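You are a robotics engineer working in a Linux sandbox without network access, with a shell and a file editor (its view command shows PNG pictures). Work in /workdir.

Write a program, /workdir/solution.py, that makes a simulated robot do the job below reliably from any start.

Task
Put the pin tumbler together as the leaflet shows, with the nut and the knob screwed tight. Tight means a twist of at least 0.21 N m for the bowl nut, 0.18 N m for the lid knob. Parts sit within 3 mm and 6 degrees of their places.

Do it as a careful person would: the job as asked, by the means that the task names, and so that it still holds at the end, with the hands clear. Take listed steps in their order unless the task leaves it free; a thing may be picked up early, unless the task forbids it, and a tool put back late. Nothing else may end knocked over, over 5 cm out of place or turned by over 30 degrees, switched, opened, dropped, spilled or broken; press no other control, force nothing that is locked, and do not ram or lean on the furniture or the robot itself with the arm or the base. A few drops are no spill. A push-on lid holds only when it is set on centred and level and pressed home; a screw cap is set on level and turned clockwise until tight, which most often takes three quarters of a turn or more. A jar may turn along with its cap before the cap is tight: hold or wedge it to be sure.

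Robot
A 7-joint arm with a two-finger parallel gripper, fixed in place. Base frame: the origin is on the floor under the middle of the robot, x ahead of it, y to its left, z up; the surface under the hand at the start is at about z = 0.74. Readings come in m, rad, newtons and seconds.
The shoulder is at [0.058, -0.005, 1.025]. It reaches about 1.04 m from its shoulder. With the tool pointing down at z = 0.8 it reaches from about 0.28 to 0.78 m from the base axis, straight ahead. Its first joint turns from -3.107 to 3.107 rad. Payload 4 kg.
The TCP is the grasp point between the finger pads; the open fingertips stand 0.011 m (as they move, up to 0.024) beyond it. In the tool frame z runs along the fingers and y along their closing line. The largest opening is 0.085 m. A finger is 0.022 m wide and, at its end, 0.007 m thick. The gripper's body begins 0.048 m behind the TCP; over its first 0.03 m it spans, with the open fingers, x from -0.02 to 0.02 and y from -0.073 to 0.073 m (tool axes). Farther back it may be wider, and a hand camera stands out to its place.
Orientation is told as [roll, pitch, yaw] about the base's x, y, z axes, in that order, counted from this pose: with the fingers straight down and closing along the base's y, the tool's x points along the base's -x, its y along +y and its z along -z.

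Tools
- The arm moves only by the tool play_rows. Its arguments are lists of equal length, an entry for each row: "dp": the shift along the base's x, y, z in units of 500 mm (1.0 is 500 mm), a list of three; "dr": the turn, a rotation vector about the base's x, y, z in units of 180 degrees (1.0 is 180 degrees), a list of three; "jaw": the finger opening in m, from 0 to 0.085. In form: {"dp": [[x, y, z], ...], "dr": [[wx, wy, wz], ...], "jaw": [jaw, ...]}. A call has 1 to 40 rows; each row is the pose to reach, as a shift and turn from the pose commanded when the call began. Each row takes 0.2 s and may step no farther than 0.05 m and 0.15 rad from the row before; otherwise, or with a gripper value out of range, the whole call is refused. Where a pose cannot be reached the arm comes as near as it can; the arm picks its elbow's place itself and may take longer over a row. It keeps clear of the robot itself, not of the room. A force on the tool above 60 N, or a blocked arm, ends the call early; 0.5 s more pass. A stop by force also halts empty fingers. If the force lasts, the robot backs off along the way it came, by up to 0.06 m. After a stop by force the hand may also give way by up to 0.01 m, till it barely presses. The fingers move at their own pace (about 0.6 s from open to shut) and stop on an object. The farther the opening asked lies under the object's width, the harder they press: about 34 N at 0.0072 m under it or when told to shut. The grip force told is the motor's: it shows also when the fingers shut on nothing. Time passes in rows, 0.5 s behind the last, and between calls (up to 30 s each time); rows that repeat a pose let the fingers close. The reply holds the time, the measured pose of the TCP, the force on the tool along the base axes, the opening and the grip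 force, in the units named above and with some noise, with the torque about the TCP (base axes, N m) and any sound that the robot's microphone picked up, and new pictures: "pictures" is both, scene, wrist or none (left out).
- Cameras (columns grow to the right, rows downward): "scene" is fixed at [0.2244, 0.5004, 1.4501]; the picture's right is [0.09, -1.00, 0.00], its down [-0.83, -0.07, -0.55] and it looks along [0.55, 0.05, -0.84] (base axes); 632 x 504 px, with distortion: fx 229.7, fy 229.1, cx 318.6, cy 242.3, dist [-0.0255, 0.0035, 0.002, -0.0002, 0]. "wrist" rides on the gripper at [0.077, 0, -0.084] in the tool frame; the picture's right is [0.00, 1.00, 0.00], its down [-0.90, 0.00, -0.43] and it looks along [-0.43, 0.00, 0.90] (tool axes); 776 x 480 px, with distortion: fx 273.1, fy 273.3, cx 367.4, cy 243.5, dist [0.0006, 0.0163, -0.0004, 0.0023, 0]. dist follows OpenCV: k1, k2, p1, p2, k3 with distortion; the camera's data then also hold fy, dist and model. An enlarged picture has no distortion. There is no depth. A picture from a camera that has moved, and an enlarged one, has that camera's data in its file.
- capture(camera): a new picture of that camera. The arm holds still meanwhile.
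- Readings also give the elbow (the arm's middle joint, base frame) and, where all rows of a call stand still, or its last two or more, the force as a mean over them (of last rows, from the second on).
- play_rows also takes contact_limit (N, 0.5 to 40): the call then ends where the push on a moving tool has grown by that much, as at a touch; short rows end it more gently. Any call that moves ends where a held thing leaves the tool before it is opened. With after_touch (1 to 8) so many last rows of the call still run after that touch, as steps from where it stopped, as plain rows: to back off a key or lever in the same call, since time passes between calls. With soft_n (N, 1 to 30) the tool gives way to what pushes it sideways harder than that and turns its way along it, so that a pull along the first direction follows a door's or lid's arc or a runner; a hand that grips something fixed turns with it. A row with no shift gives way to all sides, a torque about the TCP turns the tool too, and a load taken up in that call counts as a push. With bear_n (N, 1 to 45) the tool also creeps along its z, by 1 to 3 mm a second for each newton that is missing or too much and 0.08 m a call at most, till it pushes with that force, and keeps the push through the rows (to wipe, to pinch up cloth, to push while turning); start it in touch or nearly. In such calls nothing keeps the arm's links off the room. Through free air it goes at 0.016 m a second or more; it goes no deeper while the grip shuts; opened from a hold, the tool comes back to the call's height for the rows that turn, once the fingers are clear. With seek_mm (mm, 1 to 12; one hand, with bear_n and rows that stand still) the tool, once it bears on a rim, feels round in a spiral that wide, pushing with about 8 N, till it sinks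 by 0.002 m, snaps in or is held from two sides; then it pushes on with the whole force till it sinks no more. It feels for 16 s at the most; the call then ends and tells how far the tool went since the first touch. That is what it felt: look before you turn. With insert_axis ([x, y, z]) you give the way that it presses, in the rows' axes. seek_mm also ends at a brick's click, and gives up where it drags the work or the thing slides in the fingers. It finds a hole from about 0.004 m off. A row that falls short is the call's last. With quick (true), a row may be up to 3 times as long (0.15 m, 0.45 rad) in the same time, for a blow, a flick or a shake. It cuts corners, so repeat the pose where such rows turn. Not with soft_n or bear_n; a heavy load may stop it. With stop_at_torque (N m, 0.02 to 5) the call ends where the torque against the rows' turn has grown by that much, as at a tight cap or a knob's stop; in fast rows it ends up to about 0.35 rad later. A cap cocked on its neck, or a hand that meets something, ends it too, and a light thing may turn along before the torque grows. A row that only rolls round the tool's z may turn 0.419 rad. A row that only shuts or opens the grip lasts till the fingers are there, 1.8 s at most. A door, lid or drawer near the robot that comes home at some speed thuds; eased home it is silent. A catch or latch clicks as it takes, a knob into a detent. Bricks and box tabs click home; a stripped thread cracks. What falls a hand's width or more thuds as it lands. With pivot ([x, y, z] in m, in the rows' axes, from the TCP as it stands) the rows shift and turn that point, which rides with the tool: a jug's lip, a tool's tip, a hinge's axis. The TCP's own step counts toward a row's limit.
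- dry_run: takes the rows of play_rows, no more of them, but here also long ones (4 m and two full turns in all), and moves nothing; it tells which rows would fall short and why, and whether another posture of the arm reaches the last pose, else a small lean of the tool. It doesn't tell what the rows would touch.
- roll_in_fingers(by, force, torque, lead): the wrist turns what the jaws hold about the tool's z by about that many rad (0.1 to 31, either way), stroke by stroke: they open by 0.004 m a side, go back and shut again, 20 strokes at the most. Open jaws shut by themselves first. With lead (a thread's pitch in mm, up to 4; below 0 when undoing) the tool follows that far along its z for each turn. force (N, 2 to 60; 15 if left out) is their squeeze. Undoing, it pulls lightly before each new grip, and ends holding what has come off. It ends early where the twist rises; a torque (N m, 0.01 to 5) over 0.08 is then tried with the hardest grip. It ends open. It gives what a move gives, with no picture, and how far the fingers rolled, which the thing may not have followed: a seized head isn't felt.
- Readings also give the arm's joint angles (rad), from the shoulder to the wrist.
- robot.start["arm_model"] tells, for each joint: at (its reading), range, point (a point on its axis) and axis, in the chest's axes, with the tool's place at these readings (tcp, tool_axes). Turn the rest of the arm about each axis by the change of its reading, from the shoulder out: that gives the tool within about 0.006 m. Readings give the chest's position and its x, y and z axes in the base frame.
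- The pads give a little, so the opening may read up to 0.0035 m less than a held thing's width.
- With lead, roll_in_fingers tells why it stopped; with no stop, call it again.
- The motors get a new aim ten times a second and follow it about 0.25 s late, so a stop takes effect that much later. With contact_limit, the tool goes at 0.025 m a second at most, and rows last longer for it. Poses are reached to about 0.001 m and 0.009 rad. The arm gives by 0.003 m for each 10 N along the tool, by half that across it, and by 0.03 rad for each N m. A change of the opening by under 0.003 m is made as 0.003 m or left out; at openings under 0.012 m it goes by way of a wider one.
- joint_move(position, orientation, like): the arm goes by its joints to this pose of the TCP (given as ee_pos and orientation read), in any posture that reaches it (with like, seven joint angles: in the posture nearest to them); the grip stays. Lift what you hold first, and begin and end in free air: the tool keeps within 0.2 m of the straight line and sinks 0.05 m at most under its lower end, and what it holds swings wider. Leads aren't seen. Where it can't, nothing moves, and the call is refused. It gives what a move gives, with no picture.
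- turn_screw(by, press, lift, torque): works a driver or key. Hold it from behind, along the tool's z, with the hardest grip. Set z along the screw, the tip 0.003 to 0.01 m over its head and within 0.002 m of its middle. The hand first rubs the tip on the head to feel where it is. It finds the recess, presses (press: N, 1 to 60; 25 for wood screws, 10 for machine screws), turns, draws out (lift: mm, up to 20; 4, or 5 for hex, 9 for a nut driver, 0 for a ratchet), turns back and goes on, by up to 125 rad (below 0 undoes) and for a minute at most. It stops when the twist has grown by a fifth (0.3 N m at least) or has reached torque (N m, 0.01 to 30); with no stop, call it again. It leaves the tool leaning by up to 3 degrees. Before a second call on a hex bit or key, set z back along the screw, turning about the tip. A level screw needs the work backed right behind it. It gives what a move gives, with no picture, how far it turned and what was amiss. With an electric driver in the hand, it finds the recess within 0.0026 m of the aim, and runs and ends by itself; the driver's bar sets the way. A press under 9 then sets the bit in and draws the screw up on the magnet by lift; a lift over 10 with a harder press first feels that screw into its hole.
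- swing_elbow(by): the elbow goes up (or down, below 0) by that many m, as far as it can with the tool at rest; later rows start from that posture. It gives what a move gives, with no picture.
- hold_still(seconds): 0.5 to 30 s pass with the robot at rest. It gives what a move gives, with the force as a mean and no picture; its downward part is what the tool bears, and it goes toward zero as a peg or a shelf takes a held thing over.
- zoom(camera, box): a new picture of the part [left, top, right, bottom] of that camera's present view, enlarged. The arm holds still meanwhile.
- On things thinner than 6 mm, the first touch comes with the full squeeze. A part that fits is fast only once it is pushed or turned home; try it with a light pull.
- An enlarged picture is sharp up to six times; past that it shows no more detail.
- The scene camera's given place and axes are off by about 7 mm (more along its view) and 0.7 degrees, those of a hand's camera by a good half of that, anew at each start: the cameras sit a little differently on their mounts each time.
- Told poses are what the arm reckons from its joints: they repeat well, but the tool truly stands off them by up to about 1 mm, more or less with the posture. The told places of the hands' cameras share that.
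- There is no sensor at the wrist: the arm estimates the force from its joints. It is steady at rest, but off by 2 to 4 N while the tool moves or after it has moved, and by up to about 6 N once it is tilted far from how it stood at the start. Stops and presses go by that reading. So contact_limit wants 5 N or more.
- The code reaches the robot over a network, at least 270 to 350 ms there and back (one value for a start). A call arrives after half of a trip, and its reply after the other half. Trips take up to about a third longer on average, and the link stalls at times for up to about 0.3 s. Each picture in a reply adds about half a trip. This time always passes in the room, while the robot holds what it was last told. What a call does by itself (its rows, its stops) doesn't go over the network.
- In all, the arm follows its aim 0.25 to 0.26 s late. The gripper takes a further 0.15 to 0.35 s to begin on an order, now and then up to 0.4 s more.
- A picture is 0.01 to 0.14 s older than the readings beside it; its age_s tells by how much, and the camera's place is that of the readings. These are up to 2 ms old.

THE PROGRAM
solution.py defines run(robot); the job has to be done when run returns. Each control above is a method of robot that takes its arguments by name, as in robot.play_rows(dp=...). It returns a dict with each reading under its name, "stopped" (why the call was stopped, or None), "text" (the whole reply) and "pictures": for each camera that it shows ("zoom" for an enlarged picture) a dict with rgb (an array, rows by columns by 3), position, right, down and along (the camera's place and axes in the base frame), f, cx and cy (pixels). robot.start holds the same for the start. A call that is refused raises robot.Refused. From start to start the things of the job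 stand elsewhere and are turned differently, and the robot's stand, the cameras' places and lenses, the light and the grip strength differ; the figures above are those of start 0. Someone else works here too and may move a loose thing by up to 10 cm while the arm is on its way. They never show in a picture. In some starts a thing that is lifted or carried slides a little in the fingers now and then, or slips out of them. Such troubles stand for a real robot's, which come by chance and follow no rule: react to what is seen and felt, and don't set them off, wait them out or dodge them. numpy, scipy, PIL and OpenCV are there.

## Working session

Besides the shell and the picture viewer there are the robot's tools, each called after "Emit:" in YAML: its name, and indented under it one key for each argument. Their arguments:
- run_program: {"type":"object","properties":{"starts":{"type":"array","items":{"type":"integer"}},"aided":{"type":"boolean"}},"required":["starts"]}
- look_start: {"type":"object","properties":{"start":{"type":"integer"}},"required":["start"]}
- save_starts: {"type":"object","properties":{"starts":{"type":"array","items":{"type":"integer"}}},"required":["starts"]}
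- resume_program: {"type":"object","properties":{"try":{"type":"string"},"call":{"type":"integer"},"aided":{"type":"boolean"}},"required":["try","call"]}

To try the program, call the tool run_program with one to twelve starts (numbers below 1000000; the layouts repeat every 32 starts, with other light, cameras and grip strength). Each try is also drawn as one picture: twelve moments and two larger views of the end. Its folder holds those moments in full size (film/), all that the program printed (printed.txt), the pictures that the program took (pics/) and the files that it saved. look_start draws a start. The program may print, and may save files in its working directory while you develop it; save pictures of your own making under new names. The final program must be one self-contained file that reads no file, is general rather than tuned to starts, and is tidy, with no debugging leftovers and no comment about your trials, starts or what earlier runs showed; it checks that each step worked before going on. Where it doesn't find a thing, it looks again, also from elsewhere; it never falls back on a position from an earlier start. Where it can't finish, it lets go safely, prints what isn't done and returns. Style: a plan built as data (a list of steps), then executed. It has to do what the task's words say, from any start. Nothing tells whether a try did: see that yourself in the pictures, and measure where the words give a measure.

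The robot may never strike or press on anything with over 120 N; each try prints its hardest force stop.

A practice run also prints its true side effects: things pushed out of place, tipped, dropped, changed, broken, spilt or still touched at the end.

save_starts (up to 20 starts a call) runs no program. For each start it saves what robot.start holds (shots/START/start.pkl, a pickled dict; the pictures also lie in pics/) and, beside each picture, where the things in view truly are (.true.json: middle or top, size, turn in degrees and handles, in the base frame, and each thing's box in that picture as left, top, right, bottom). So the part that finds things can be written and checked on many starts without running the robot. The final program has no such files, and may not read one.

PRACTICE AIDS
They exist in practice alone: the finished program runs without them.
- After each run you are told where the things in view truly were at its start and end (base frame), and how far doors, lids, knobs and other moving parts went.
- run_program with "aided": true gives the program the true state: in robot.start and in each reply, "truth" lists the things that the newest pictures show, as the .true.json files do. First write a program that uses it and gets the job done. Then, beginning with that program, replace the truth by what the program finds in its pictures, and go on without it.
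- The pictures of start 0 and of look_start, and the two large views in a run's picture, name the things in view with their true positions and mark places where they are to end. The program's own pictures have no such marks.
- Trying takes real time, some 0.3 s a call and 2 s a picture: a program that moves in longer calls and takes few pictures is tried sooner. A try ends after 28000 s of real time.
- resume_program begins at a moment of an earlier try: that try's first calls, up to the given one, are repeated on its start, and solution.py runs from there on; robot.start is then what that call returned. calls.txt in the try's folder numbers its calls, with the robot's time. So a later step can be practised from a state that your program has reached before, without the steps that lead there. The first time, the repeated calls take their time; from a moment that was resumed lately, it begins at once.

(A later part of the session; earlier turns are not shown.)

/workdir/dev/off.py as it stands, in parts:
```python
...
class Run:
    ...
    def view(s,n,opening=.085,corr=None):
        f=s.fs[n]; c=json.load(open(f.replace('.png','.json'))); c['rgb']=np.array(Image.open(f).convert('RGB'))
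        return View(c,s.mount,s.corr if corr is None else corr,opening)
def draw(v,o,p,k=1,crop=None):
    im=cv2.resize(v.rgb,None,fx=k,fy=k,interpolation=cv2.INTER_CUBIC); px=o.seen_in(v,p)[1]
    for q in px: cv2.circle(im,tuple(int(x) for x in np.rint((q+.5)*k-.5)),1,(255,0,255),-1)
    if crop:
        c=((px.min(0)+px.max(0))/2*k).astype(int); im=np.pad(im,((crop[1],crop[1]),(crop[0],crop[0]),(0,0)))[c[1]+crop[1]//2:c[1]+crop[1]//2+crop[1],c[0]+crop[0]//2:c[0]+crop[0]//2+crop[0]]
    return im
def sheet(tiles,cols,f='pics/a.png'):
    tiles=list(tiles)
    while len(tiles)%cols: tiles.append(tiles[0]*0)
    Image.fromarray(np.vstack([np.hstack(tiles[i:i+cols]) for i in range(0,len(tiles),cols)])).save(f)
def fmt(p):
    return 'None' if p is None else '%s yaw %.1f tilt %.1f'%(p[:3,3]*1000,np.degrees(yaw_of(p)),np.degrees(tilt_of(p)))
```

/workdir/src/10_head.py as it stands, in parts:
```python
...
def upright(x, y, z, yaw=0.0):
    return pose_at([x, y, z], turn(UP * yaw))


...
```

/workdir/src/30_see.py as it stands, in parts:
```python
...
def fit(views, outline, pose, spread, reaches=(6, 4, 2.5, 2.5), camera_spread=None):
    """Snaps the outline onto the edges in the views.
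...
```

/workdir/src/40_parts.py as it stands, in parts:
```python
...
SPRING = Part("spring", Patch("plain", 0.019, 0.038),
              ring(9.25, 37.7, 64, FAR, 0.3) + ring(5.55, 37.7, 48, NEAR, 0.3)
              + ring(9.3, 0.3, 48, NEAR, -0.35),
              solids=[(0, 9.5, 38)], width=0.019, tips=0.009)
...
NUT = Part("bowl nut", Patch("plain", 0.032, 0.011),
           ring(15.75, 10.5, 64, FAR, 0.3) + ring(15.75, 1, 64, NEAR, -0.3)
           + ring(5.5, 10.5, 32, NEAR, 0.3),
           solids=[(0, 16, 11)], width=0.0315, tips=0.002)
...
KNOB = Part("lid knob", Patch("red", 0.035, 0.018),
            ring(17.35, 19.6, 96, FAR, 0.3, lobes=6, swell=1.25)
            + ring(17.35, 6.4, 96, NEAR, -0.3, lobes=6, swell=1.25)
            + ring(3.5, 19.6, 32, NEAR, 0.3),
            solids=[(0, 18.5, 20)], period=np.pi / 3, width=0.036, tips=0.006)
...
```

```bash
cd /workdir && for s in 12 3 5 1 13 2; do echo == $s; grep -B7 -A1 'TROUBLE' runs/014_start$s/log.txt | cut -c1-210 | head -64; done
```

```text
== 12
 201.0    arm [312.1 469.3 880.4] lean 0 tw 0.0 F [-0.2, 0.9, -0.4] op 27.7 q [-0.6  0.4  1.1 -0.3] miss [ 0.5  0.2 -0.2] 0.1 
 202.0    arm [310.6 469.  880.3] lean 0 tw -0.0 F [0.3, 1.9, 0.3] op 27.7 q [-0.6  0.4  1.1 -0.3] miss [-0.6  0.  -0.3] 0.0 
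 203.0    arm [312.3 469.3 880.6] lean 0 tw 0.0 F [-0.3, 1.1, 0.4] op 27.7 q [-0.6  0.4  1.1 -0.3] miss [0.6 0.3 0.1] 0.0 
 204.6    arm [311.8 469.5 880.4] lean 0 tw 0.0 F [-1.3, 1.9, 0.3] op 5.8 q [-0.6  0.4  1.1 -0.3] miss [-0.1  0.4 -0.1] 0.1 
 204.6  measure #40 motor deck q 0.99 [311.6 469.2 740. ] yaw -14 tilt 0.0 off [0.2 0.2 0. ] TRUE [311 469] foot 740 yaw 121 tilt 0
 207.3    arm [311.9 469.3 988.9] lean 0 tw 0.0 F [0.0, -0.7, -5.8] op 5.8 q [-0.6  0.4  1.4 -0.3] miss [0.  0.1 0.4] 0.0 
 209.6    arm [480.7 407.  988.4] lean 0 tw 0.5 F [-1.8, -1.1, 1.2] op 0.0 q [-0.6  0.4  1.5  0.2] miss [-134.5   32.    -0. ] 5.5 heard: thud | stopped in row 7: the held thing left the tool; the commanded pos
 209.6 TROUBLE the motor deck has slipped out of the fingers
 212.4    arm [ 457.1  383.2 1030.3] lean 25 tw -0.0 F [-1.2, 0.5, -1.0] op 85.3 q [-0.6  0.3  0.8 -0.3] miss [ 0.3 -0.  -0. ] 0.2 
--
 249.6    arm [403.6 619.8 860.1] lean 0 tw 0.5 F [-0.9, 0.2, -0.2] op 28.1 q [-0.6  0.5  1.6  0.4] miss [ 0.6 -0.  -0. ] 0.4 
 249.6  measure #49 bowl q 0.99 [486.5 618.9 740. ] yaw 0 tilt 0.0 off [ 0.3 -0.7  0. ] TRUE [486 620] foot 740 yaw -86 tilt 0
 251.1    arm [403.2 618.9 860.8] lean 0 tw 0.5 F [-0.3, -0.2, 0.3] op 28.1 q [-0.6  0.5  1.6  0.4] miss [ 0.3 -0.2  0.7] 0.3 
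 253.6    arm [402.9 618.9 817.2] lean 0 tw 0.5 F [-0.6, 0.2, -1.1] op 28.1 q [-0.6  0.5  1.5  0.4] miss [-0.1 -0.3 -0.4] 0.2 
 255.3    arm [403.3 618.3 817.7] lean 0 tw 0.5 F [-0.4, -0.5, -0.3] op 3.6 q [-0.6  0.5  1.5  0.4] miss [ 0.3 -0.8  0.2] 0.1 
 255.3  measure #50 bowl q 0.98 [486.5 619.9 740. ] yaw 0 tilt 0.0 off [0.1 1.1 0. ] TRUE [486 620] foot 740 yaw -85 tilt 0
 258.1    arm [ 402.6  619.3 1021. ] lean 9 tw 0.5 F [-1.9, -0.7, -0.6] op 0.0 q [-0.6  0.5  1.6  0.4] miss [ -0.5   0.4 -27.9] 2.0 heard: thud | stopped in row 8: the held thing left the tool; the commanded po
 258.1 TROUBLE the bowl has slipped out of the fingers
 261.3    arm [ 472.8  605.1 1030.6] lean 25 tw 0.0 F [-1.0, 0.1, 0.7] op 85.3 q [-0.5  0.4  1.1 -0.2] miss [-0.2  0.5  0.2] 0.3 
--
 497.7  measure #72 bowl nut q 0.81 [615.2 374.9 901.2] yaw 17 tilt 0.0 off [ 0.   0.  -0.1] TRUE [615 375] foot 901 yaw -142 tilt 0
 499.3    arm [615.3 375.1 926.2] lean 0 tw -2.8 F [-0.5, -1.0, -1.0] op 46.1 q [ 0.4 -0.3  1.5 -2.7] miss [0.1 0.2 0.2] 0.4 
 563.9    arm [615.1 374.8 924.7] lean 1 tw -0.3 F [-0.4, -0.3, -1.1] op 46.1 q [-0.   0.   1.5 -0.3]  fingers rolled: 9.652 | strokes: 6 | stopped: the twist at the wrist rose to the torque asked for
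 563.9  measure #73 bowl nut q 0.70 [615.2 374.9 898.9] yaw 17 tilt 0.0 off [ 0.   0.  -0.9] TRUE [615 375] foot 899 yaw 4 tilt 0
 565.5    arm [614.8 374.5 923.3] lean 0 tw -0.3 F [-1.0, 0.3, -0.5] op 46.1 q [-0.   0.   1.5 -0.3] miss [-0.4 -0.4 -0.5] 0.4 
 577.6    arm [614.5 374.5 923.2] lean 0 tw -0.4 F [-2.3, 0.2, -0.7] op 46.4 q [-0.   0.   1.5 -0.4]  fingers rolled: 0.035 | strokes: 2 | stopped: the twist at the wrist rose to the torque asked for
 577.6  measure #74 bowl nut q 0.60 None off None TRUE [615 375] foot 899 yaw 5 tilt 0
 577.6 TROUBLE the bowl nut is no longer on the rod
 580.0    arm [614.4 374.7 995.8] lean 0 tw -0.4 F [0.1, -2.7, -0.1] op 46.4 q [-0.   0.   1.8 -0.4] miss [-0.1  0.2 -0.4] 0.0 
 582.0    arm [615.  375.1 996.6] lean 0 tw -0.0 F [-2.1, -0.8, -0.2] op 46.4 q [-0.1  0.1  1.8 -0. ] miss [-0.2  0.2  0.4] 0.1 
 583.6    arm [615.  375.  944.2] lean 0 tw -0.0 F [0.0, -0.8, -1.8] op 46.4 q [-0.1  0.1  1.6 -0. ] miss [-0.2  0.1 -0.6] 0.2 
 584.6    arm [616.  374.9 933. ] lean 0 tw -0.0 F [-0.2, -0.1, -0.1] op 46.4 q [-0.1  0.1  1.6 -0. ] miss [ 0.8 -0.   0.2] 0.2 
 585.6    arm [614.9 375.3 932.5] lean 0 tw -0.0 F [-0.1, 0.0, 0.4] op 46.4 q [-0.1  0.1  1.6 -0. ] miss [ 0.3  0.3 -0.3] 0.1 
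 586.7    arm [614.7 374.6 924.7] lean 0 tw -0.0 F [-1.1, -0.1, 0.9] op 46.4 q [-0.1  0.1  1.5 -0. ] miss [-0.3 -0.1  0.7] 0.1 
 599.3    arm [614.7 374.6 924.4] lean 0 tw -0.3 F [-1.8, -0.9, -0.3] op 46.8 q [-0.   0.   1.5 -0.3]  fingers rolled: 0.192 | strokes: 2 | stopped: the twist at the wrist rose to the torque asked for
 599.3  measure #75 bowl nut q 0.58 None off None TRUE [615 375] foot 899 yaw 3 tilt 0
 599.3 TROUBLE the bowl nut is no longer on the rod
 601.6    arm [615.1 374.7 996.5] lean 0 tw -0.3 F [-1.2, -1.3, 0.0] op 46.8 q [-0.   0.   1.8 -0.3] miss [0.4 0.1 0.2] 0.1 
--
 711.1    arm [615.2 374.1 984.5] lean 11 tw 0.2 F [-0.7, -1.1, -2.1] op 35.3 q [-0.2  0.1  1.3  0.1] miss [ 0.  -0.3 -0.3] 0.6 
 711.1  held #93 lid knob q 0.69 [616.5 375.3 954.7] yaw 28 tilt 0.4 change(tool) [-0.  0.  0.] [-0.  -0.   0.1] TRUE [617 376] foot 955 yaw 29 tilt 2
 713.0    arm [612.9 372.7 984.7] lean 11 tw 0.2 F [0.1, -0.3, 0.0] op 35.3 q [-0.2  0.1  1.3  0.2] miss [ 0.2  0.1 -0.1] 0.4 
 713.0  held #94 lid knob q 0.68 [614.2 373.9 954.9] yaw 29 tilt 0.3 change(tool) [-0.  0.  0.] [ 0.1 -0.  -0.3] TRUE [615 375] foot 955 yaw 30 tilt 2
 715.6    arm [613.  372.8 964.7] lean 11 tw 0.2 F [-2.0, 0.6, 4.7] op 34.9 q [-0.2  0.1  1.2  0.2] miss [0.2 0.2 3.8] 0.7 
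 715.6  held #95 lid knob q 0.65 None TRUE [615 375] foot 936 yaw 30 tilt 0
 717.5    arm [612.9 372.8 964.7] lean 11 tw 0.2 F [-1.4, 0.2, 4.7] op 34.9 q [-0.2  0.1  1.2  0.2] miss [-0.1  0.   0. ] 0.1 
 717.5 TROUBLE the lid knob is not in the fingers as it should be
 719.3    arm [612.4 372.9 997.4] lean 11 tw 0.2 F [-1.7, 0.4, -1.8] op 34.9 q [-0.2  0.1  1.3  0.2] miss [-0.6  0.1 -3.6] 0.8 
 721.5    arm [613.6 373.5 999.9] lean 11 tw -0.0 F [0.1, -1.6, -1.0] op 34.9 q [-0.1  0.1  1.3 -0.1] miss [ 0.1 -0.1 -0.9] 0.2 
 721.5  held #96 lid knob q 0.60 None TRUE [616 375] foot 971 yaw 18 tilt 0
 723.3    arm [ 613.5  373.5 1000. ] lean 11 tw -0.0 F [0.1, -1.6, -1.3] op 34.9 q [-0.1  0.1  1.3 -0.1] miss [-0.1 -0.1 -0.5] 0.2 
 723.3 TROUBLE the lid knob is not in the fingers as it should be
 725.1    arm [ 613.5  373.3 1001. ] lean 11 tw -0.0 F [-1.1, -0.6, -1.0] op 34.9 q [-0.1  0.1  1.3 -0.1] miss [-0.  -0.3  0.2] 0.2 
 725.1  held #97 lid knob q 0.59 None TRUE [616 375] foot 972 yaw 18 tilt 0
 726.9    arm [ 613.5  373.2 1001.2] lean 11 tw -0.0 F [-1.1, -0.5, -0.9] op 34.9 q [-0.1  0.1  1.3 -0.1] miss [-0.  -0.3  0.3] 0.2 
 726.9 TROUBLE the lid knob is not in the fingers as it should be
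 728.5    arm [ 613.4  374.4 1000.4] lean 11 tw -0.0 F [-0.2, -0.2, -0.6] op 34.9 q [-0.1  0.1  1.3 -0.1] miss [-0.1  0.8 -0.4] 0.4 
 728.5  held #98 lid knob q 0.60 None TRUE [616 376] foot 972 yaw 17 tilt 0
 730.4    arm [ 613.3  374.2 1000.8] lean 11 tw -0.0 F [0.0, -0.8, -0.3] op 34.9 q [-0.1  0.1  1.3 -0.1] miss [-0.2  0.3  0.1] 0.4 
 730.4 TROUBLE the lid knob is not in the fingers as it should be
== 3
 186.4    arm [153.9 520.2 930.4] lean 0 tw 0.0 F [-1.6, 0.3, 0.0] op 28.0 q [-0.9  0.6  1.3 -0.4] miss [-0.5 -0.1 -0.7] 0.2 
 186.4  measure #38 motor deck q 0.97 [155.4 519.8 740. ] yaw -9 tilt 0.0 off [ 0.9 -0.4  0. ] TRUE [155 520] foot 740 yaw 36 tilt 0
 188.1    arm [156.1 519.5 930.8] lean 0 tw 0.0 F [-0.3, 1.0, 0.0] op 28.0 q [-0.9  0.6  1.3 -0.4] miss [ 0.3 -0.4 -0.1] 0.2 
 191.0    arm [155.1 520.1 881.3] lean 0 tw 0.0 F [-0.9, -0.5, 1.6] op 28.0 q [-0.8  0.6  1.2 -0.5] miss [-0.  -0.   0.1] 0.1 
 192.7    arm [155.4 520.1 881.2] lean 0 tw 0.0 F [0.5, -0.4, 1.3] op 5.3 q [-0.8  0.6  1.2 -0.5] miss [ 0.3 -0.  -0. ] 0.1 
 192.7  measure #39 motor deck q 0.99 [155.2 519.9 740. ] yaw -9 tilt 0.0 off [-0.2  0.1  0. ] TRUE [155 520] foot 740 yaw 36 tilt 0
 195.1    arm [155.  520.4 981.4] lean 0 tw 0.0 F [-0.1, -0.3, -0.5] op 0.0 q [-0.9  0.5  1.4 -0.4] miss [-0.2  0.3 -7.9] 0.3 stopped in row 6: the held thing left the tool; the commanded pose is now the measur
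 195.1 TROUBLE the motor deck has slipped out of the fingers
 197.1    arm [ 148.2  487.5 1030.8] lean 25 tw 0.0 F [-0.6, -0.3, -0.6] op 85.1 q [-1.   0.5  0.8 -0.4] miss [-0.6 -0.4  0.3] 0.3 
--
 321.3  held #63 bowl nut q 0.77 [438.4 410.1 954.4] yaw 29 tilt 0.1 change(tool) [-0.   0.   0.1] [-0. -0. -0.] TRUE [439 410] foot 955 yaw 29 tilt 0
 323.0    arm [439.1 410.1 980. ] lean 0 tw -0.0 F [-1.0, 0.2, 0.3] op 30.8 q [-0.7  0.4  1.4 -0.3] miss [ 0.5 -0.6  0. ] 0.2 
 324.0    arm [439.  411.3 980. ] lean 0 tw -0.0 F [-1.3, -0.3, 0.3] op 30.8 q [-0.7  0.4  1.4 -0.3] miss [0.5 0.4 0. ] 0.1 
 325.2    arm [438.5 410.6 979.9] lean 0 tw -0.0 F [-1.5, -0.5, -0.6] op 30.8 q [-0.7  0.4  1.4 -0.3] miss [-0.   0.2 -0.1] 0.1 
 328.9    arm [438.  410.7 932.5] lean 0 tw -0.0 F [-0.9, -1.1, 0.5] op 30.8 q [-0.7  0.5  1.3 -0.3] miss [-0.5  0.3  3.8] 0.1 stopped in row 13: the force on the tool changed by as much as was asked; the comma
 328.9  held #64 bowl nut q 0.64 None TRUE [438 411] foot 908 yaw 29 tilt 0
 330.8    arm [438.  410.7 932.5] lean 0 tw -0.0 F [-0.5, -1.2, 0.1] op 30.8 q [-0.7  0.5  1.3 -0.3] miss [0. 0. 0.] 0.2 
 330.8 TROUBLE the bowl nut is not in the fingers as it should be
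 332.6    arm [438.1 410.5 996.9] lean 0 tw -0.0 F [-1.1, -1.1, -0.6] op 30.8 q [-0.7  0.4  1.4 -0.3] miss [ 0.1 -0.2  0.6] 0.0 
--
 354.0    arm [438.3 410.1 941.6] lean 0 tw 0.0 F [-0.6, 0.4, 0.1] op 47.9 q [-0.6  0.4  1.3 -0.3] miss [-0.   0.1  0.2] 0.2 
 355.2    arm [438.  410.2 931.4] lean 0 tw 0.0 F [0.1, -0.9, 0.2] op 47.9 q [-0.6  0.4  1.3 -0.3] miss [-0.4  0.2 -0.9] 0.2 
 419.5    arm [438.  409.6 928.1] lean 1 tw 3.0 F [-0.6, -0.5, 1.0] op 47.3 q [ 0.6 -0.4  1.3 -3. ]  fingers rolled: 15.882 | strokes: 6
 419.5  measure #69 bowl nut q 0.78 [438.4 410.1 903.9] yaw 28 tilt 0.0 off [0.  0.  0.6] TRUE [439 410] foot 904 yaw -158 tilt 0
 421.8    arm [437.7 410.3 928.7] lean 0 tw 2.8 F [-1.6, -0.6, -1.2] op 47.3 q [ 0.9 -0.6  1.3 -3.1] miss [-0.7  0.2 -0. ] 0.3 
 481.8    arm [437.8 409.1 926.2] lean 0 tw 3.0 F [-0.3, -0.4, 0.9] op 47.6 q [ 0.6 -0.4  1.3 -3. ]  fingers rolled: 12.392 | strokes: 5
 481.8  measure #70 bowl nut q 0.51 None off None TRUE [439 410] foot 901 yaw -148 tilt 0
 481.8 TROUBLE the bowl nut is no longer on the rod
 484.4    arm [438.1 408.8 996.6] lean 0 tw 3.0 F [-1.1, -0.6, -0.4] op 47.6 q [ 0.6 -0.4  1.4 -3. ] miss [ 0.3 -0.3  0.4] 0.1 
--
 491.8    arm [436.8 402.7 992.1] lean 1 tw 2.4 F [-0.8, 0.2, -0.2] op 47.6 q [ 2.  -1.4  2.  -3.1] miss [-1.6 -7.4 -1.1] 0.5 out of reach, approached as far as the arm can: row 1 (row 1: joint 6, 7 at its end 
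 495.2    arm [437.9 410.4 929.3] lean 1 tw 2.4 F [-0.8, 0.1, 0.9] op 47.6 q [ 1.8 -1.3  1.8 -3.1] miss [-0.5  0.3  0.6] 0.1 
 496.3    arm [439.  410.5 929.2] lean 1 tw 2.4 F [-0.5, 0.0, 0.5] op 47.6 q [ 1.8 -1.3  1.8 -3.1] miss [0.3 0.6 0.3] 0.0 
 497.4    arm [438.1 410.2 929.1] lean 1 tw 2.4 F [-0.8, 0.2, 1.1] op 47.6 q [ 1.8 -1.3  1.8 -3.1] miss [-0.2  0.5  0.1] 0.0 
 515.7    arm [423.6 411.  925.9] lean 1 tw -0.7 F [-1.8, -1.5, -0.5] op 0.0 q [ 1.2 -0.8  1.4 -0.1]  fingers rolled: 0.0 | strokes: 0 | stopped: the grip shut on nothing
 518.8    arm [423.9 412.1 926.4] lean 1 tw -0.7 F [-3.0, -1.7, -0.5] op 0.0 q [ 0.1 -0.1  1.2 -0.7]  out of reach, approached as far as the arm can: row 1
 518.8  measure #71 bowl nut q 0.37 None off None TRUE [451 408] foot 905 yaw 177 tilt 6
 518.8 TROUBLE the bowl nut is no longer on the rod
 521.3    arm [424.8 411.  997. ] lean 1 tw -0.7 F [-0.8, -1.1, 0.0] op 47.6 q [ 0.1 -0.1  1.4 -0.7] miss [ 0.9 -1.1  0.6] 0.2 
--
 527.6    arm [439.3 410.6 937.7] lean 0 tw 0.0 F [-0.9, -1.4, 0.0] op 47.6 q [-0.1  0.1  1.2 -0. ] miss [ 0.6 -0.1  0.1] 0.2 
 528.8    arm [438.5 410.2 928.5] lean 0 tw 0.0 F [-1.4, -0.6, 0.5] op 47.3 q [-0.1  0.1  1.2 -0. ] miss [ 0.5  0.1 -0.1] 0.2 
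 574.4    arm [437.9 410.2 925.5] lean 0 tw -1.9 F [-0.5, -0.4, -0.2] op 46.5 q [ 0.3 -0.2  1.2 -1.7]  fingers rolled: 8.919 | strokes: 5 | stopped: the twist at the wrist rose to the torque asked for
 574.4  measure #72 bowl nut q 0.81 [438.4 410.1 899.2] yaw 28 tilt 0.0 off [ 0.   0.  -1.4] TRUE [438 410] foot 899 yaw 20 tilt 0
 576.0    arm [438.  410.2 924.5] lean 0 tw -1.9 F [-0.7, -0.5, -0.1] op 46.5 q [ 0.3 -0.2  1.2 -1.7] miss [-0.4  0.1  0.4] 0.2 
 589.8    arm [438.2 410.5 924.5] lean 0 tw -2.4 F [0.1, -1.2, 0.6] op 47.3 q [ 0.4 -0.3  1.2 -2.2]  fingers rolled: 0.401 | strokes: 2 | stopped: the twist at the wrist rose to the torque asked for
 589.8  measure #73 bowl nut q 0.61 None off None TRUE [438 410] foot 899 yaw 19 tilt 0
 589.8 TROUBLE the bowl nut is no longer on the rod
== 5
 546.5    arm [696.3 273.8 796.9] lean 0 tw -0.0 F [0.2, 1.0, 0.4] op 49.2 q [-0.   0.   1.3 -0. ] miss [-0.   0.1  0.1] 0.3 
 546.5  measure #66 lid q 0.86 [696.5 273.9 740. ] yaw 0 tilt 0.0 off [0.2 0.2 0. ] TRUE [697 274] foot 740 yaw -125 tilt 0
 548.2    arm [696.3 273.8 797. ] lean 0 tw -0.0 F [0.1, 1.0, 0.5] op 49.2 q [-0.   0.   1.3 -0. ] miss [-0.2 -0.1  0.2] 0.2 
 550.0    arm [696.3 273.9 774.2] lean 0 tw -0.0 F [0.0, -0.6, 0.2] op 49.2 q [-0.   0.   1.3 -0. ] miss [-0.3 -0.1  0.1] 0.2 
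 552.2    arm [696.6 273.9 774.4] lean 0 tw -0.0 F [-0.7, -1.1, -0.3] op 33.3 q [-0.   0.   1.3 -0. ] miss [ 0.1 -0.   0.3] 0.1 
 552.2  measure #67 lid q 0.90 [696.6 273.6 740. ] yaw 0 tilt 0.0 off [ 0.1 -0.3  0. ] TRUE [697 274] foot 740 yaw -125 tilt 0
 554.8    arm [696.9 273.9 913.6] lean 1 tw -0.0 F [0.4, 1.7, -1.0] op 0.0 q [-0.   0.   1.6 -0. ] miss [  0.4  -0.  -91.9] 3.5 stopped in row 6: the held thing left the tool; the commanded pose is now the meas
 554.8 TROUBLE the lid has slipped out of the fingers
 556.7    arm [696.6 273.6 961. ] lean 2 tw -0.0 F [-0.3, 1.2, -2.2] op 85.1 q [-0.   0.   1.7 -0. ] miss [-0.3 -0.3 -0.4] 0.1 
--
 607.6    arm [718.   90.9 768.5] lean 0 tw -0.0 F [1.6, -0.7, -1.6] op 52.5 q [ 0.  -0.   1.1  0. ] miss [0.3 0.6 0.3] 0.0 
 610.0    arm [718.   90.8 768.1] lean 0 tw -0.0 F [1.6, -0.8, -1.6] op 36.3 q [ 0.  -0.   1.1  0. ] miss [ 0.2  0.3 -0.2] 0.1 
 610.0  measure #77 lid knob q 0.88 [717.3  90.  740. ] yaw 11 tilt 0.0 off [-0.4 -0.3  0. ] TRUE [718  90] foot 740 yaw 72 tilt 2
 613.6    arm [717.7  89.6 999.2] lean 0 tw 0.0 F [1.2, 0.3, -2.7] op 36.3 q [ 0.  -0.   1.8  0. ] miss [-0.2 -1.   0.1] 0.1 
 617.3    arm [509.2 411.9 999.8] lean 0 tw -0.0 F [0.6, 1.0, -3.2] op 35.6 q [-0.1  0.1  1.5 -0. ] miss [0.2 0.5 0.7] 0.3 
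 617.3  held #78 lid knob q 0.64 None TRUE [509 411] foot 971 yaw 114 tilt 2
 619.4    arm [509.3 411.4 999.7] lean 0 tw -0.0 F [0.7, 0.9, -3.0] op 35.6 q [-0.1  0.1  1.5 -0. ] miss [ 0.3 -0.1  0.4] 0.3 
 619.4 TROUBLE the lid knob is not in the fingers as it should be
 620.5    arm [508.8 411.3 999. ] lean 0 tw -0.0 F [0.8, 1.3, -2.2] op 35.6 q [-0.1  0.1  1.5 -0. ] miss [-0.2 -0.1 -0.1] 0.4 
 620.5  held #79 lid knob q 0.62 None TRUE [509 411] foot 971 yaw 115 tilt 2
 622.6    arm [508.9 411.4 999.1] lean 0 tw -0.0 F [0.8, 1.3, -2.3] op 35.6 q [-0.1  0.1  1.5 -0. ] miss [-0.   0.1  0. ] 0.3 
 622.6 TROUBLE the lid knob is not in the fingers as it should be
 623.7    arm [508.9 411.4 999.2] lean 0 tw -0.0 F [0.8, 1.3, -2.3] op 35.6 q [-0.1  0.1  1.5 -0. ] miss [-0.1  0.   0.1] 0.4 
 623.7  held #80 lid knob q 0.66 [508.8 410.3 971.6] yaw 52 tilt 0.3 change(tool) [-0.   0.  -0.5] [-0.   0.  -6.1] TRUE [509 411] foot 971 yaw 115 tilt 2
 626.4    arm [509.3 411.1 982.8] lean 0 tw -0.1 F [1.5, 1.4, -0.5] op 35.6 q [-0.1  0.1  1.5 -0.1] miss [ 0.2 -0.2  0.2] 0.4 
 626.4  held #81 lid knob q 0.61 None TRUE [509 410] foot 955 yaw 108 tilt 2
 628.5    arm [509.2 411.1 983.1] lean 0 tw -0.1 F [1.5, 1.4, -0.5] op 35.6 q [-0.1  0.1  1.5 -0.1] miss [ 0.1 -0.2  0.4] 0.3 
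 628.5 TROUBLE the lid knob is not in the fingers as it should be
 630.0    arm [508.9 410.7 998.5] lean 0 tw -0.1 F [1.5, 0.9, -2.5] op 35.6 q [-0.1  0.1  1.5 -0.1] miss [-0.3 -0.5 -0.2] 0.2 
 631.5    arm [508.8 411.8 998.8] lean 0 tw -0.0 F [1.8, -0.8, -2.3] op 35.6 q [-0.1  0.1  1.5 -0. ] miss [-0.2  0.4  0.2] 0.3 
 631.5  held #82 lid knob q 0.62 None TRUE [509 411] foot 970 yaw 114 tilt 2
 633.5    arm [508.8 411.8 998.8] lean 0 tw -0.0 F [1.8, -0.9, -2.3] op 35.6 q [-0.1  0.1  1.5 -0. ] miss [-0.1  0.3  0.1] 0.2 
 633.5 TROUBLE the lid knob is not in the fingers as it should be
== 1
 326.4    arm [473.1 444.7 952.7] lean 0 tw 0.0 F [0.9, -3.1, 1.3] op 47.4 q [-0.6  0.4  1.4 -0.2] miss [-0.1 -0.6 -0.7] 0.3 
 327.5    arm [472.8 445.2 941.6] lean 0 tw -0.0 F [0.6, -3.7, -0.9] op 47.4 q [-0.6  0.4  1.4 -0.2] miss [-0.4 -0.1  0.2] 0.3 
 328.5    arm [473.8 444.6 941.7] lean 0 tw -0.0 F [-1.2, -3.2, -2.4] op 47.4 q [-0.6  0.4  1.4 -0.2] miss [ 0.4 -0.8  0.3] 0.2 
 329.8    arm [472.4 446.  931.4] lean 0 tw -0.0 F [-0.7, -2.5, -0.7] op 47.4 q [-0.6  0.4  1.4 -0.2] miss [-0.5  0.2 -0.8] 0.2 
 330.8    arm [473.6 445.5 932. ] lean 0 tw -0.0 F [-1.3, -2.2, -1.0] op 47.4 q [-0.6  0.4  1.4 -0.2] miss [0.3 0.2 0. ] 0.1 
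 394.6    arm [474.4 445.9 929. ] lean 1 tw -2.8 F [0.0, -0.7, -1.3] op 47.4 q [ 0.4 -0.3  1.3 -2.6]  fingers rolled: 15.359 | strokes: 6
 394.6  measure #62 bowl nut q 0.42 None off None TRUE [474 446] foot 904 yaw -129 tilt 0
 394.6 TROUBLE the bowl nut is no longer on the rod
 397.0    arm [474.3 446.  996.3] lean 1 tw -2.8 F [1.3, -3.8, -4.8] op 47.4 q [ 0.4 -0.3  1.5 -2.6] miss [-0.1  0.1 -0.1] 0.1 
 402.5    arm [472.8 445.2 995.9] lean 0 tw -0.0 F [0.3, -1.7, -2.2] op 47.4 q [-0.2  0.1  1.5 -0.1] miss [-0.4 -0.1 -0.3] 0.3 
 404.1    arm [472.9 445.4 953.1] lean 0 tw 0.0 F [1.1, -1.4, 0.2] op 47.4 q [-0.2  0.1  1.4 -0.1] miss [-0.3  0.1 -0.3] 0.2 
 405.1    arm [473.2 445.1 941. ] lean 0 tw 0.0 F [2.1, -0.8, -1.6] op 47.4 q [-0.2  0.1  1.4 -0.1] miss [ 0.  -0.2 -0.4] 0.2 
 406.2    arm [473.2 445.4 941.7] lean 0 tw 0.0 F [2.2, -0.8, -2.1] op 47.4 q [-0.2  0.1  1.4 -0.1] miss [ 0.1 -0.   0.4] 0.1 
 407.4    arm [473.2 445.6 932. ] lean 0 tw 0.0 F [2.3, -1.2, -0.6] op 47.4 q [-0.2  0.1  1.3 -0.1] miss [ 0.1  0.3 -0.1] 0.1 
 472.6    arm [473.5 445.9 928.6] lean 1 tw -3.0 F [-1.5, -1.1, -1.1] op 47.7 q [ 0.5 -0.4  1.3 -2.8]  fingers rolled: 15.533 | strokes: 6
 472.6  measure #63 bowl nut q 0.59 None off None TRUE [474 446] foot 901 yaw 63 tilt 0
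 472.6 TROUBLE the bowl nut is no longer on the rod
 475.1    arm [474.3 445.8 996.3] lean 1 tw -3.0 F [0.3, -2.0, -2.3] op 47.7 q [ 0.5 -0.3  1.5 -2.8] miss [ 0.8 -0.1 -0.1] 0.1 
--
 485.6    arm [473.  445.3 941.3] lean 0 tw 0.0 F [-0.4, -1.7, -1.3] op 47.7 q [-0.1  0.1  1.4 -0. ] miss [-0.3 -0.1 -0. ] 0.2 
 486.8    arm [473.1 445.6 932. ] lean 0 tw 0.0 F [-0.1, -1.0, -0.2] op 47.7 q [-0.1  0.1  1.3 -0.1] miss [-0.2  0.3 -0.4] 0.2 
 538.2    arm [473.9 445.8 934.9] lean 0 tw 0.2 F [1.4, -1.4, -1.2] op 5.6 q [-0.2  0.1  1.3  0.1]  fingers rolled: 9.25 | strokes: 4 | stopped: the grip shut on nothing
 538.2  measure #64 bowl nut q 0.70 [473.2 445.3 909.9] yaw 29 tilt 0.0 off [ 0.   0.  -0.1] TRUE [474 446] foot 899 yaw 24 tilt 0
 540.6    arm [472.7 444.6 934.8] lean 0 tw 0.2 F [2.4, -2.0, -0.9] op 5.9 q [-0.2  0.1  1.3  0.1] miss [-0.5 -0.7 -0. ] 0.3 
 602.4    arm [473.9 444.9 934.8] lean 0 tw -3.0 F [0.7, -1.1, -2.4] op 12.9 q [ 0.5 -0.4  1.4 -2.8]  fingers rolled: 15.708 | strokes: 6
 602.4  measure #65 bowl nut q 0.46 None off None TRUE [474 445] foot 899 yaw 25 tilt 0
 602.4 TROUBLE the bowl nut is no longer on the rod
 604.7    arm [473.8 444.6 996.4] lean 0 tw -3.0 F [-0.2, 0.1, -2.4] op 48.1 q [ 0.5 -0.3  1.5 -2.8] miss [-0.1 -0.3  0.1] 0.1 
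--
 612.9    arm [473.5 445.2 955.4] lean 0 tw 0.0 F [0.5, -1.7, -1.4] op 48.1 q [-0.1  0.1  1.4 -0. ] miss [ 0.3 -0.1 -0.4] 0.2 
 614.1    arm [473.2 445.6 944. ] lean 0 tw 0.0 F [0.6, -1.2, -1.1] op 48.1 q [-0.1  0.1  1.4 -0.1] miss [0.  0.3 0.2] 0.2 
 615.1    arm [473.  445.7 943.7] lean 0 tw 0.0 F [0.5, -1.4, -1.2] op 48.1 q [-0.1  0.1  1.4 -0.1] miss [-0.1  0.6 -0.2] 0.2 
 616.3    arm [473.8 444.8 934.2] lean 0 tw 0.0 F [0.8, -2.2, -2.3] op 48.1 q [-0.1  0.1  1.3 -0.1] miss [ 0.6 -0.1 -0.7] 0.1 
 617.5    arm [472.6 445.3 934.6] lean 0 tw 0.0 F [0.7, -1.3, -2.6] op 48.1 q [-0.1  0.1  1.3 -0.1] miss [-0.3  0.1 -0.1] 0.1 
 679.9    arm [473.6 444.2 935.1] lean 0 tw -3.0 F [-0.3, -2.4, -2.9] op 12.9 q [ 0.5 -0.4  1.4 -2.7]  fingers rolled: 15.533 | strokes: 6
 679.9  measure #66 bowl nut q 0.33 None off None TRUE [474 445] foot 899 yaw 25 tilt 0
 679.9 TROUBLE the bowl nut is no longer on the rod
== 13
 113.8    arm [563.  176.3 781. ] lean 0 tw -1.1 F [-1.4, 0.9, 0.7] op 34.8 q [-0.1  0.1  0.8 -1.2] miss [-0.4 -0.2  0.3] 0.1 
 115.5    arm [563.  176.1 780.2] lean 0 tw -1.1 F [-1.1, 0.2, -0.7] op 18.7 q [-0.1  0.1  0.8 -1.2] miss [-0.3 -0.4 -0.6] 0.0 
 115.5  measure #22 spring q 0.74 [563.3 176.2 748. ] yaw -44 tilt 0.0 off [-0.2 -0.1  0. ] TRUE [563 176] foot 748 yaw -44 tilt 0
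 117.9    arm [563.3 176.3 880.2] lean 0 tw -1.1 F [-0.2, 0.8, 0.6] op 18.7 q [-0.1  0.1  1.  -1.2] miss [ 0.1 -0.  -0. ] 0.0 
 122.4    arm [580.1 470.5 879.8] lean 0 tw -0.0 F [-1.0, 0.2, 0.5] op 18.7 q [-0.4  0.4  1.6 -0.1] miss [-0.1  1.  -0.4] 0.0 
 122.4  held #23 spring q 0.49 None TRUE [580 470] foot 848 yaw 40 tilt 0
 124.2    arm [580.2 470.2 880.3] lean 0 tw -0.0 F [-1.0, 0.0, 0.6] op 18.7 q [-0.4  0.4  1.6 -0.1] miss [-0.   0.4  0.2] 0.2 
 124.2 TROUBLE the spring is not in the fingers as it should be
 126.3    arm [579.8 469.6 879.3] lean 0 tw -0.0 F [1.6, 1.1, 0.8] op 18.7 q [-0.4  0.4  1.6 -0.1] miss [-0.4  0.1 -0.9] 0.1 
 126.3  held #24 spring q 0.49 None TRUE [580 469] foot 848 yaw 40 tilt 0
 128.1    arm [580.2 469.3 879.8] lean 0 tw -0.0 F [1.0, -0.2, -0.4] op 18.7 q [-0.4  0.4  1.6 -0.1] miss [ 0.1 -0.3 -0.1] 0.2 
 128.1 TROUBLE the spring is not in the fingers as it should be
 130.2    arm [580.4 469.3 880.3] lean 0 tw -0.0 F [-0.2, -0.6, -0.1] op 18.7 q [-0.4  0.4  1.6 -0.1] miss [ 0.2 -0.2  0.1] 0.2 
 130.2  held #25 spring q 0.48 None TRUE [581 469] foot 848 yaw 40 tilt 0
 132.0    arm [580.6 469.  880.6] lean 0 tw -0.0 F [-0.3, -0.6, -0.1] op 18.7 q [-0.4  0.4  1.6 -0.1] miss [ 0.3 -0.5  0.4] 0.1 
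 132.0 TROUBLE the spring is not in the fingers as it should be
 134.1    arm [579.9 470.1 880.7] lean 0 tw -0.0 F [-1.6, 0.9, -0.7] op 18.7 q [-0.4  0.4  1.6 -0.1] miss [-0.3  0.6  0.5] 0.2 
 134.1  held #26 spring q 0.49 None TRUE [580 470] foot 848 yaw 40 tilt 0
 135.9    arm [580.2 469.8 880.9] lean 0 tw -0.0 F [-0.4, -1.1, -1.3] op 18.7 q [-0.4  0.4  1.6 -0.1] miss [0.1 0.1 0.5] 0.1 
 135.9 TROUBLE the spring is not in the fingers as it should be
== 2
 163.6    arm [472.2 316.  880. ] lean 0 tw -0.0 F [0.4, -1.2, -0.9] op 18.8 q [-0.7  0.5  1.1 -0.4] miss [ 0.2  0.1 -0.8] 0.3 
 163.6  held #34 spring q 0.84 [473.2 316.  847.6] yaw 34 tilt 0.2 change(tool) [-0.   0.  -0.4] [ 0. -0.  0.] TRUE [474 315] foot 847 yaw 34 tilt 0
 165.7    arm [472.3 316.  838.9] lean 0 tw -0.0 F [-0.2, -0.3, 1.3] op 18.8 q [-0.7  0.6  1.  -0.5] miss [ 0.3  0.1 -0.5] 0.4 
 165.7  held #35 spring q 0.73 [473.3 316.1 806.7] yaw 34 tilt 0.2 change(tool) [ 0.   0.  -0.2] [-0.  0.  0.] TRUE [474 315] foot 807 yaw 34 tilt 0
 168.5    arm [472.1 315.8 822.9] lean 0 tw -0.0 F [1.0, 0.2, 1.3] op 18.8 q [-0.7  0.6  1.  -0.5] miss [-0.  -0.2  4.3] 0.3 stopped in row 6: the force on the tool changed by as much as was asked; the commande
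 168.5  held #36 spring q 0.64 None TRUE [473 315] foot 790 yaw 34 tilt 0
 170.3    arm [472.2 315.8 822.9] lean 0 tw -0.0 F [1.2, 0.4, 0.9] op 18.8 q [-0.7  0.6  1.  -0.5] miss [0.1 0.  0. ] 0.0 
 170.3 TROUBLE the spring is not in the fingers as it should be
 171.9    arm [471.7 315.7 880.8] lean 0 tw -0.0 F [-0.5, 0.3, -1.6] op 18.8 q [-0.7  0.5  1.1 -0.4] miss [-0.4 -0.1  0.6] 0.0 
 172.9    arm [471.3 315.9 879.9] lean 0 tw -0.0 F [0.1, -0.1, -1.4] op 18.8 q [-0.7  0.5  1.1 -0.4] miss [-0.7 -0.  -0.3] 0.5 
 172.9  held #37 spring q 0.73 [472.1 315.7 847.7] yaw 35 tilt 0.4 change(tool) [ 0. -0.  0.] [-0.  0.  0.] TRUE [473 315] foot 847 yaw 34 tilt 0
 175.2    arm [472.  315.6 838.8] lean 0 tw 0.0 F [-0.7, 0.4, 1.2] op 18.8 q [-0.7  0.6  1.  -0.4] miss [-0.  -0.3 -0.4] 0.2 
 175.2  held #38 spring q 0.63 None TRUE [473 315] foot 806 yaw 34 tilt 0
 176.9    arm [472.2 315.6 839.1] lean 0 tw -0.0 F [-0.7, 0.4, 1.2] op 18.8 q [-0.7  0.6  1.  -0.4] miss [ 0.2 -0.2 -0. ] 0.1 
 176.9 TROUBLE the spring is not in the fingers as it should be
 178.5    arm [472.1 316.3 880.6] lean 0 tw -0.0 F [0.4, 0.9, -0.3] op 18.8 q [-0.7  0.5  1.1 -0.4] miss [0.  0.5 0.4] 0.1 
 179.5    arm [472.2 316.2 879.8] lean 0 tw -0.0 F [0.3, 1.3, -0.8] op 18.8 q [-0.7  0.5  1.1 -0.4] miss [ 0.2  0.3 -0.4] 0.1 
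 179.5  held #39 spring q 0.74 [473.1 316.3 847.5] yaw 35 tilt 0.1 change(tool) [-0.  -0.   0.1] [ 0. -0.  0.] TRUE [473 316] foot 847 yaw 34 tilt 0
 181.6    arm [471.9 315.7 838.5] lean 0 tw 0.0 F [0.4, 0.6, 1.1] op 18.8 q [-0.7  0.6  1.  -0.5] miss [-0.1 -0.2 -0.8] 0.2 
 181.6  held #40 spring q 0.64 None TRUE [473 315] foot 806 yaw 34 tilt 0
 183.3    arm [472.1 315.7 839. ] lean 0 tw 0.0 F [0.4, 0.5, 1.1] op 18.8 q [-0.7  0.6  1.  -0.5] miss [ 0.1 -0.2 -0.1] 0.1 
 183.3 TROUBLE the spring is not in the fingers as it should be
 184.9    arm [472.4 315.5 880.9] lean 0 tw 0.0 F [-0.7, 0.5, -1.2] op 18.8 q [-0.7  0.5  1.1 -0.4] miss [ 0.4 -0.3  0.6] 0.5 
 186.0    arm [472.  315.8 880.4] lean 0 tw 0.0 F [-0.6, 0.5, -1.2] op 18.8 q [-0.7  0.5  1.1 -0.4] miss [-0.  -0.1  0.1] 0.5 
 186.0  held #41 spring q 0.74 [472.6 315.9 848.2] yaw 35 tilt 0.5 change(tool) [ 0.   0.  -0.1] [-0.  0.  0.] TRUE [473 315] foot 848 yaw 34 tilt 1
 188.3    arm [471.7 315.6 838.8] lean 0 tw 0.0 F [1.2, 1.8, 0.6] op 18.8 q [-0.7  0.6  1.  -0.4] miss [-0.3 -0.3 -0.4] 0.2 
 188.3  held #42 spring q 0.63 None TRUE [474 315] foot 806 yaw 34 tilt 0
 190.0    arm [472.1 315.7 838.8] lean 0 tw -0.0 F [1.0, 1.3, 0.4] op 18.8 q [-0.7  0.6  1.  -0.4] miss [ 0.2 -0.1 -0.3] 0.1 
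 190.0 TROUBLE the spring is not in the fingers as it should be
```

```bash
cd /workdir && cat dev/off.py dev/pic.py dev/mont.py; ls runs/014_start13 runs/014_start13/pics | head -30; cat runs/014_start12/printed.txt; python dev/pic.py runs/014_start13 23
```

```text
import glob,pickle,time,sys,json,re
from PIL import Image
exec(''.join(open(f).read() for f in sorted(glob.glob('src/[1-6]*.py'))))
np.set_printoptions(precision=2,suppress=True,linewidth=200)
NOM=np.array([[0,-0.9026,-0.4305,0.0767],[1,0,0,0],[0,-0.4305,0.9026,-0.0847],[0,0,0,1.]])
class Run:
    def __init__(s,d):
        s.d=d; s.fs=sorted(f for f in glob.glob(d+'/pics/*.png') if 'scene' not in f); s.log=open(d+'/log.txt').read().split('\n')
        s.corr,s.mount=np.eye(4),NOM
        for l in s.log:
            if 'CORR' in l:
                a,b=l.split('CORR ')[1].split(']] [['); s.corr=np.array(eval(a+']]')); s.mount=np.array(eval('[['+b))
    def view(s,n,opening=.085,corr=None):
        f=s.fs[n]; c=json.load(open(f.replace('.png','.json'))); c['rgb']=np.array(Image.open(f).convert('RGB'))
        return View(c,s.mount,s.corr if corr is None else corr,opening)
def draw(v,o,p,k=1,crop=None):
    im=cv2.resize(v.rgb,None,fx=k,fy=k,interpolation=cv2.INTER_CUBIC); px=o.seen_in(v,p)[1]
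    for q in px: cv2.circle(im,tuple(int(x) for x in np.rint((q+.5)*k-.5)),1,(255,0,255),-1)
    if crop:
        c=((px.min(0)+px.max(0))/2*k).astype(int); im=np.pad(im,((crop[1],crop[1]),(crop[0],crop[0]),(0,0)))[c[1]+crop[1]//2:c[1]+crop[1]//2+crop[1],c[0]+crop[0]//2:c[0]+crop[0]//2+crop[0]]
    return im
def sheet(tiles,cols,f='pics/a.png'):
    tiles=list(tiles)
    while len(tiles)%cols: tiles.append(tiles[0]*0)
    Image.fromarray(np.vstack([np.hstack(tiles[i:i+cols]) for i in range(0,len(tiles),cols)])).save(f)
def fmt(p):
    return 'None' if p is None else '%s yaw %.1f tilt %.1f'%(p[:3,3]*1000,np.degrees(yaw_of(p)),np.degrees(tilt_of(p)))
# usage: pic.py rundir n1 n2 ...  -> files of the n-th wrist/zoom pictures
import sys,glob
fs=sorted(f for f in glob.glob(sys.argv[1]+'/pics/*.png') if 'scene' not in f)
print(' '.join(fs[int(n)] for n in sys.argv[2:]))
import sys
from PIL import Image
out=sys.argv[1]; cols=int(sys.argv[2]); sc=float(sys.argv[3]); fs=sys.argv[4:]
from PIL import ImageDraw
ims=[Image.open(f).convert('RGB') for f in fs]
ims=[i.resize((int(i.width*sc),int(i.height*sc)),Image.LANCZOS) for i in ims]
W=max(i.width for i in ims); H=max(i.height for i in ims)
m=Image.new('RGB',(W*cols,H*((len(ims)+cols-1)//cols)))
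for k,i in enumerate(ims):
    ImageDraw.Draw(i).text((3,3),fs[k].split('/')[-1],fill=(255,255,0))
    m.paste(i,((k%cols)*W,(k//cols)*H))
m.save(out)
runs/014_start13:
calls.txt
film
film.png
log.txt
pics
printed.txt
solution.py

runs/014_start13/pics:
000_scene.json
000_scene.png
000_wrist.json
000_wrist.png
005_wrist.json
005_wrist.png
008_wrist.json
008_wrist.png
010_wrist.json
010_wrist.png
013_zoom.json
013_zoom.png
015_zoom.json
015_zoom.png
019_zoom.json
019_zoom.png
022_zoom.json
022_zoom.png
025_zoom.json
025_zoom.png
put motor deck: the motor deck has slipped out of the fingers
put bowl: the bowl has slipped out of the fingers
tighten nut: the bowl nut is no longer on the rod
tighten nut: the bowl nut is no longer on the rod
put lid knob: the lid knob is not in the fingers as it should be
put lid knob: the lid knob is not in the fingers as it should be
put lid knob: the lid knob is not in the fingers as it should be
put lid knob: the lid knob is not in the fingers as it should be
Not done: put lid knob, tighten lid knob, stand clear
runs/014_start13/pics/086_zoom.png
```

```bash
cd /workdir && python dev/mont.py pics/a.png 3 0.7 $(python dev/pic.py runs/014_start13 22 23) $(python dev/pic.py runs/014_start2 38) $(python dev/pic.py runs/014_start12 73 74) $(python dev/pic.py runs/014_start1 62) $(python dev/pic.py runs/014_start12 94 95) $(python dev/pic.py runs/014_start5 78); python -c "
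from PIL import Image; print(Image.open('/workdir/pics/a.png').size)"
```

```text
(1629, 1008)
```

View /workdir/pics/a.png

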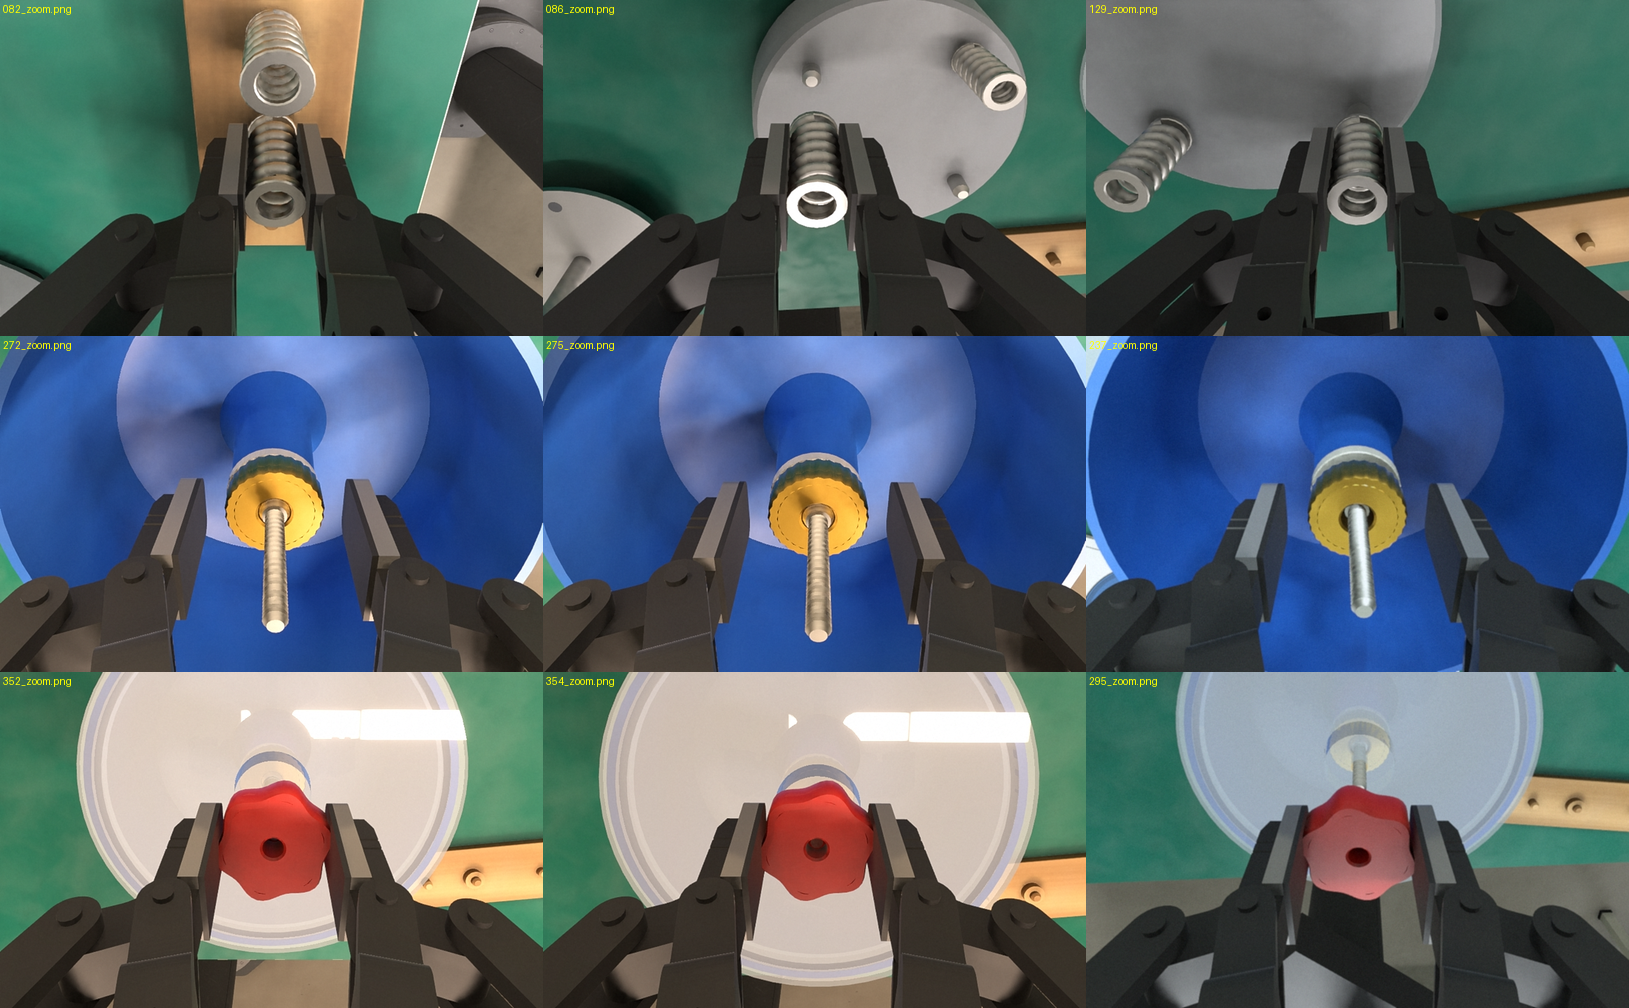

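```bash
cd /workdir && cat > dev/m1.py <<'EOF'
exec(open('dev/off.py').read())
T=[]
def case(d,n,op,part,p,spread):
    r=Run('runs/'+d); v=r.view(n,op)
    pose,q,_=fit([v],part.outline,p,[*spread,0.1*bool(part.period)],(10,6,4,2.5,2.5))
    print(d,n,part.name,'%.2f'%q,fmt(pose))
    T.append(draw(v,part.outline,pose,2,(520,520)))
case('014_start13',22,.0187,SPRING,upright(.5633,.1762,.748),[.002,.002,.003,0,0])
case('014_start13',23,.0187,SPRING,upright(.580,.470,.848),[.002,.002,.003,0,0])
case('014_start2',38,.0187,SPRING,upright(.473,.315,.806),[.002,.002,.003,0,0])
case('014_start12',74,.046,NUT,upright(.615,.375,.899),[.002,.002,.003,0,0])
case('014_start1',62,.047,NUT,upright(.474,.446,.904),[.002,.002,.003,0,0])
case('014_start12',95,.035,KNOB,upright(.615,.375,.936,np.radians(30)),[.002,.002,.003,0,0])
sheet(T,3)
EOF
python dev/m1.py
```

```text
014_start13 22 spring 0.78 [563.05 176.39 747.72] yaw 0.0 tilt 0.0
014_start13 23 spring 1.00 [581.39 470.46 848.79] yaw 0.0 tilt 0.0
014_start2 38 spring 0.88 [471.92 315.42 805.85] yaw 0.0 tilt 0.0
014_start12 74 bowl nut 0.86 [615.14 374.44 899.2 ] yaw 0.0 tilt 0.0
014_start1 62 bowl nut 0.76 [474.34 445.84 903.91] yaw 0.0 tilt 0.0
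014_start12 95 lid knob 0.90 [614.73 374.01 935.59] yaw 29.7 tilt 0.0
```

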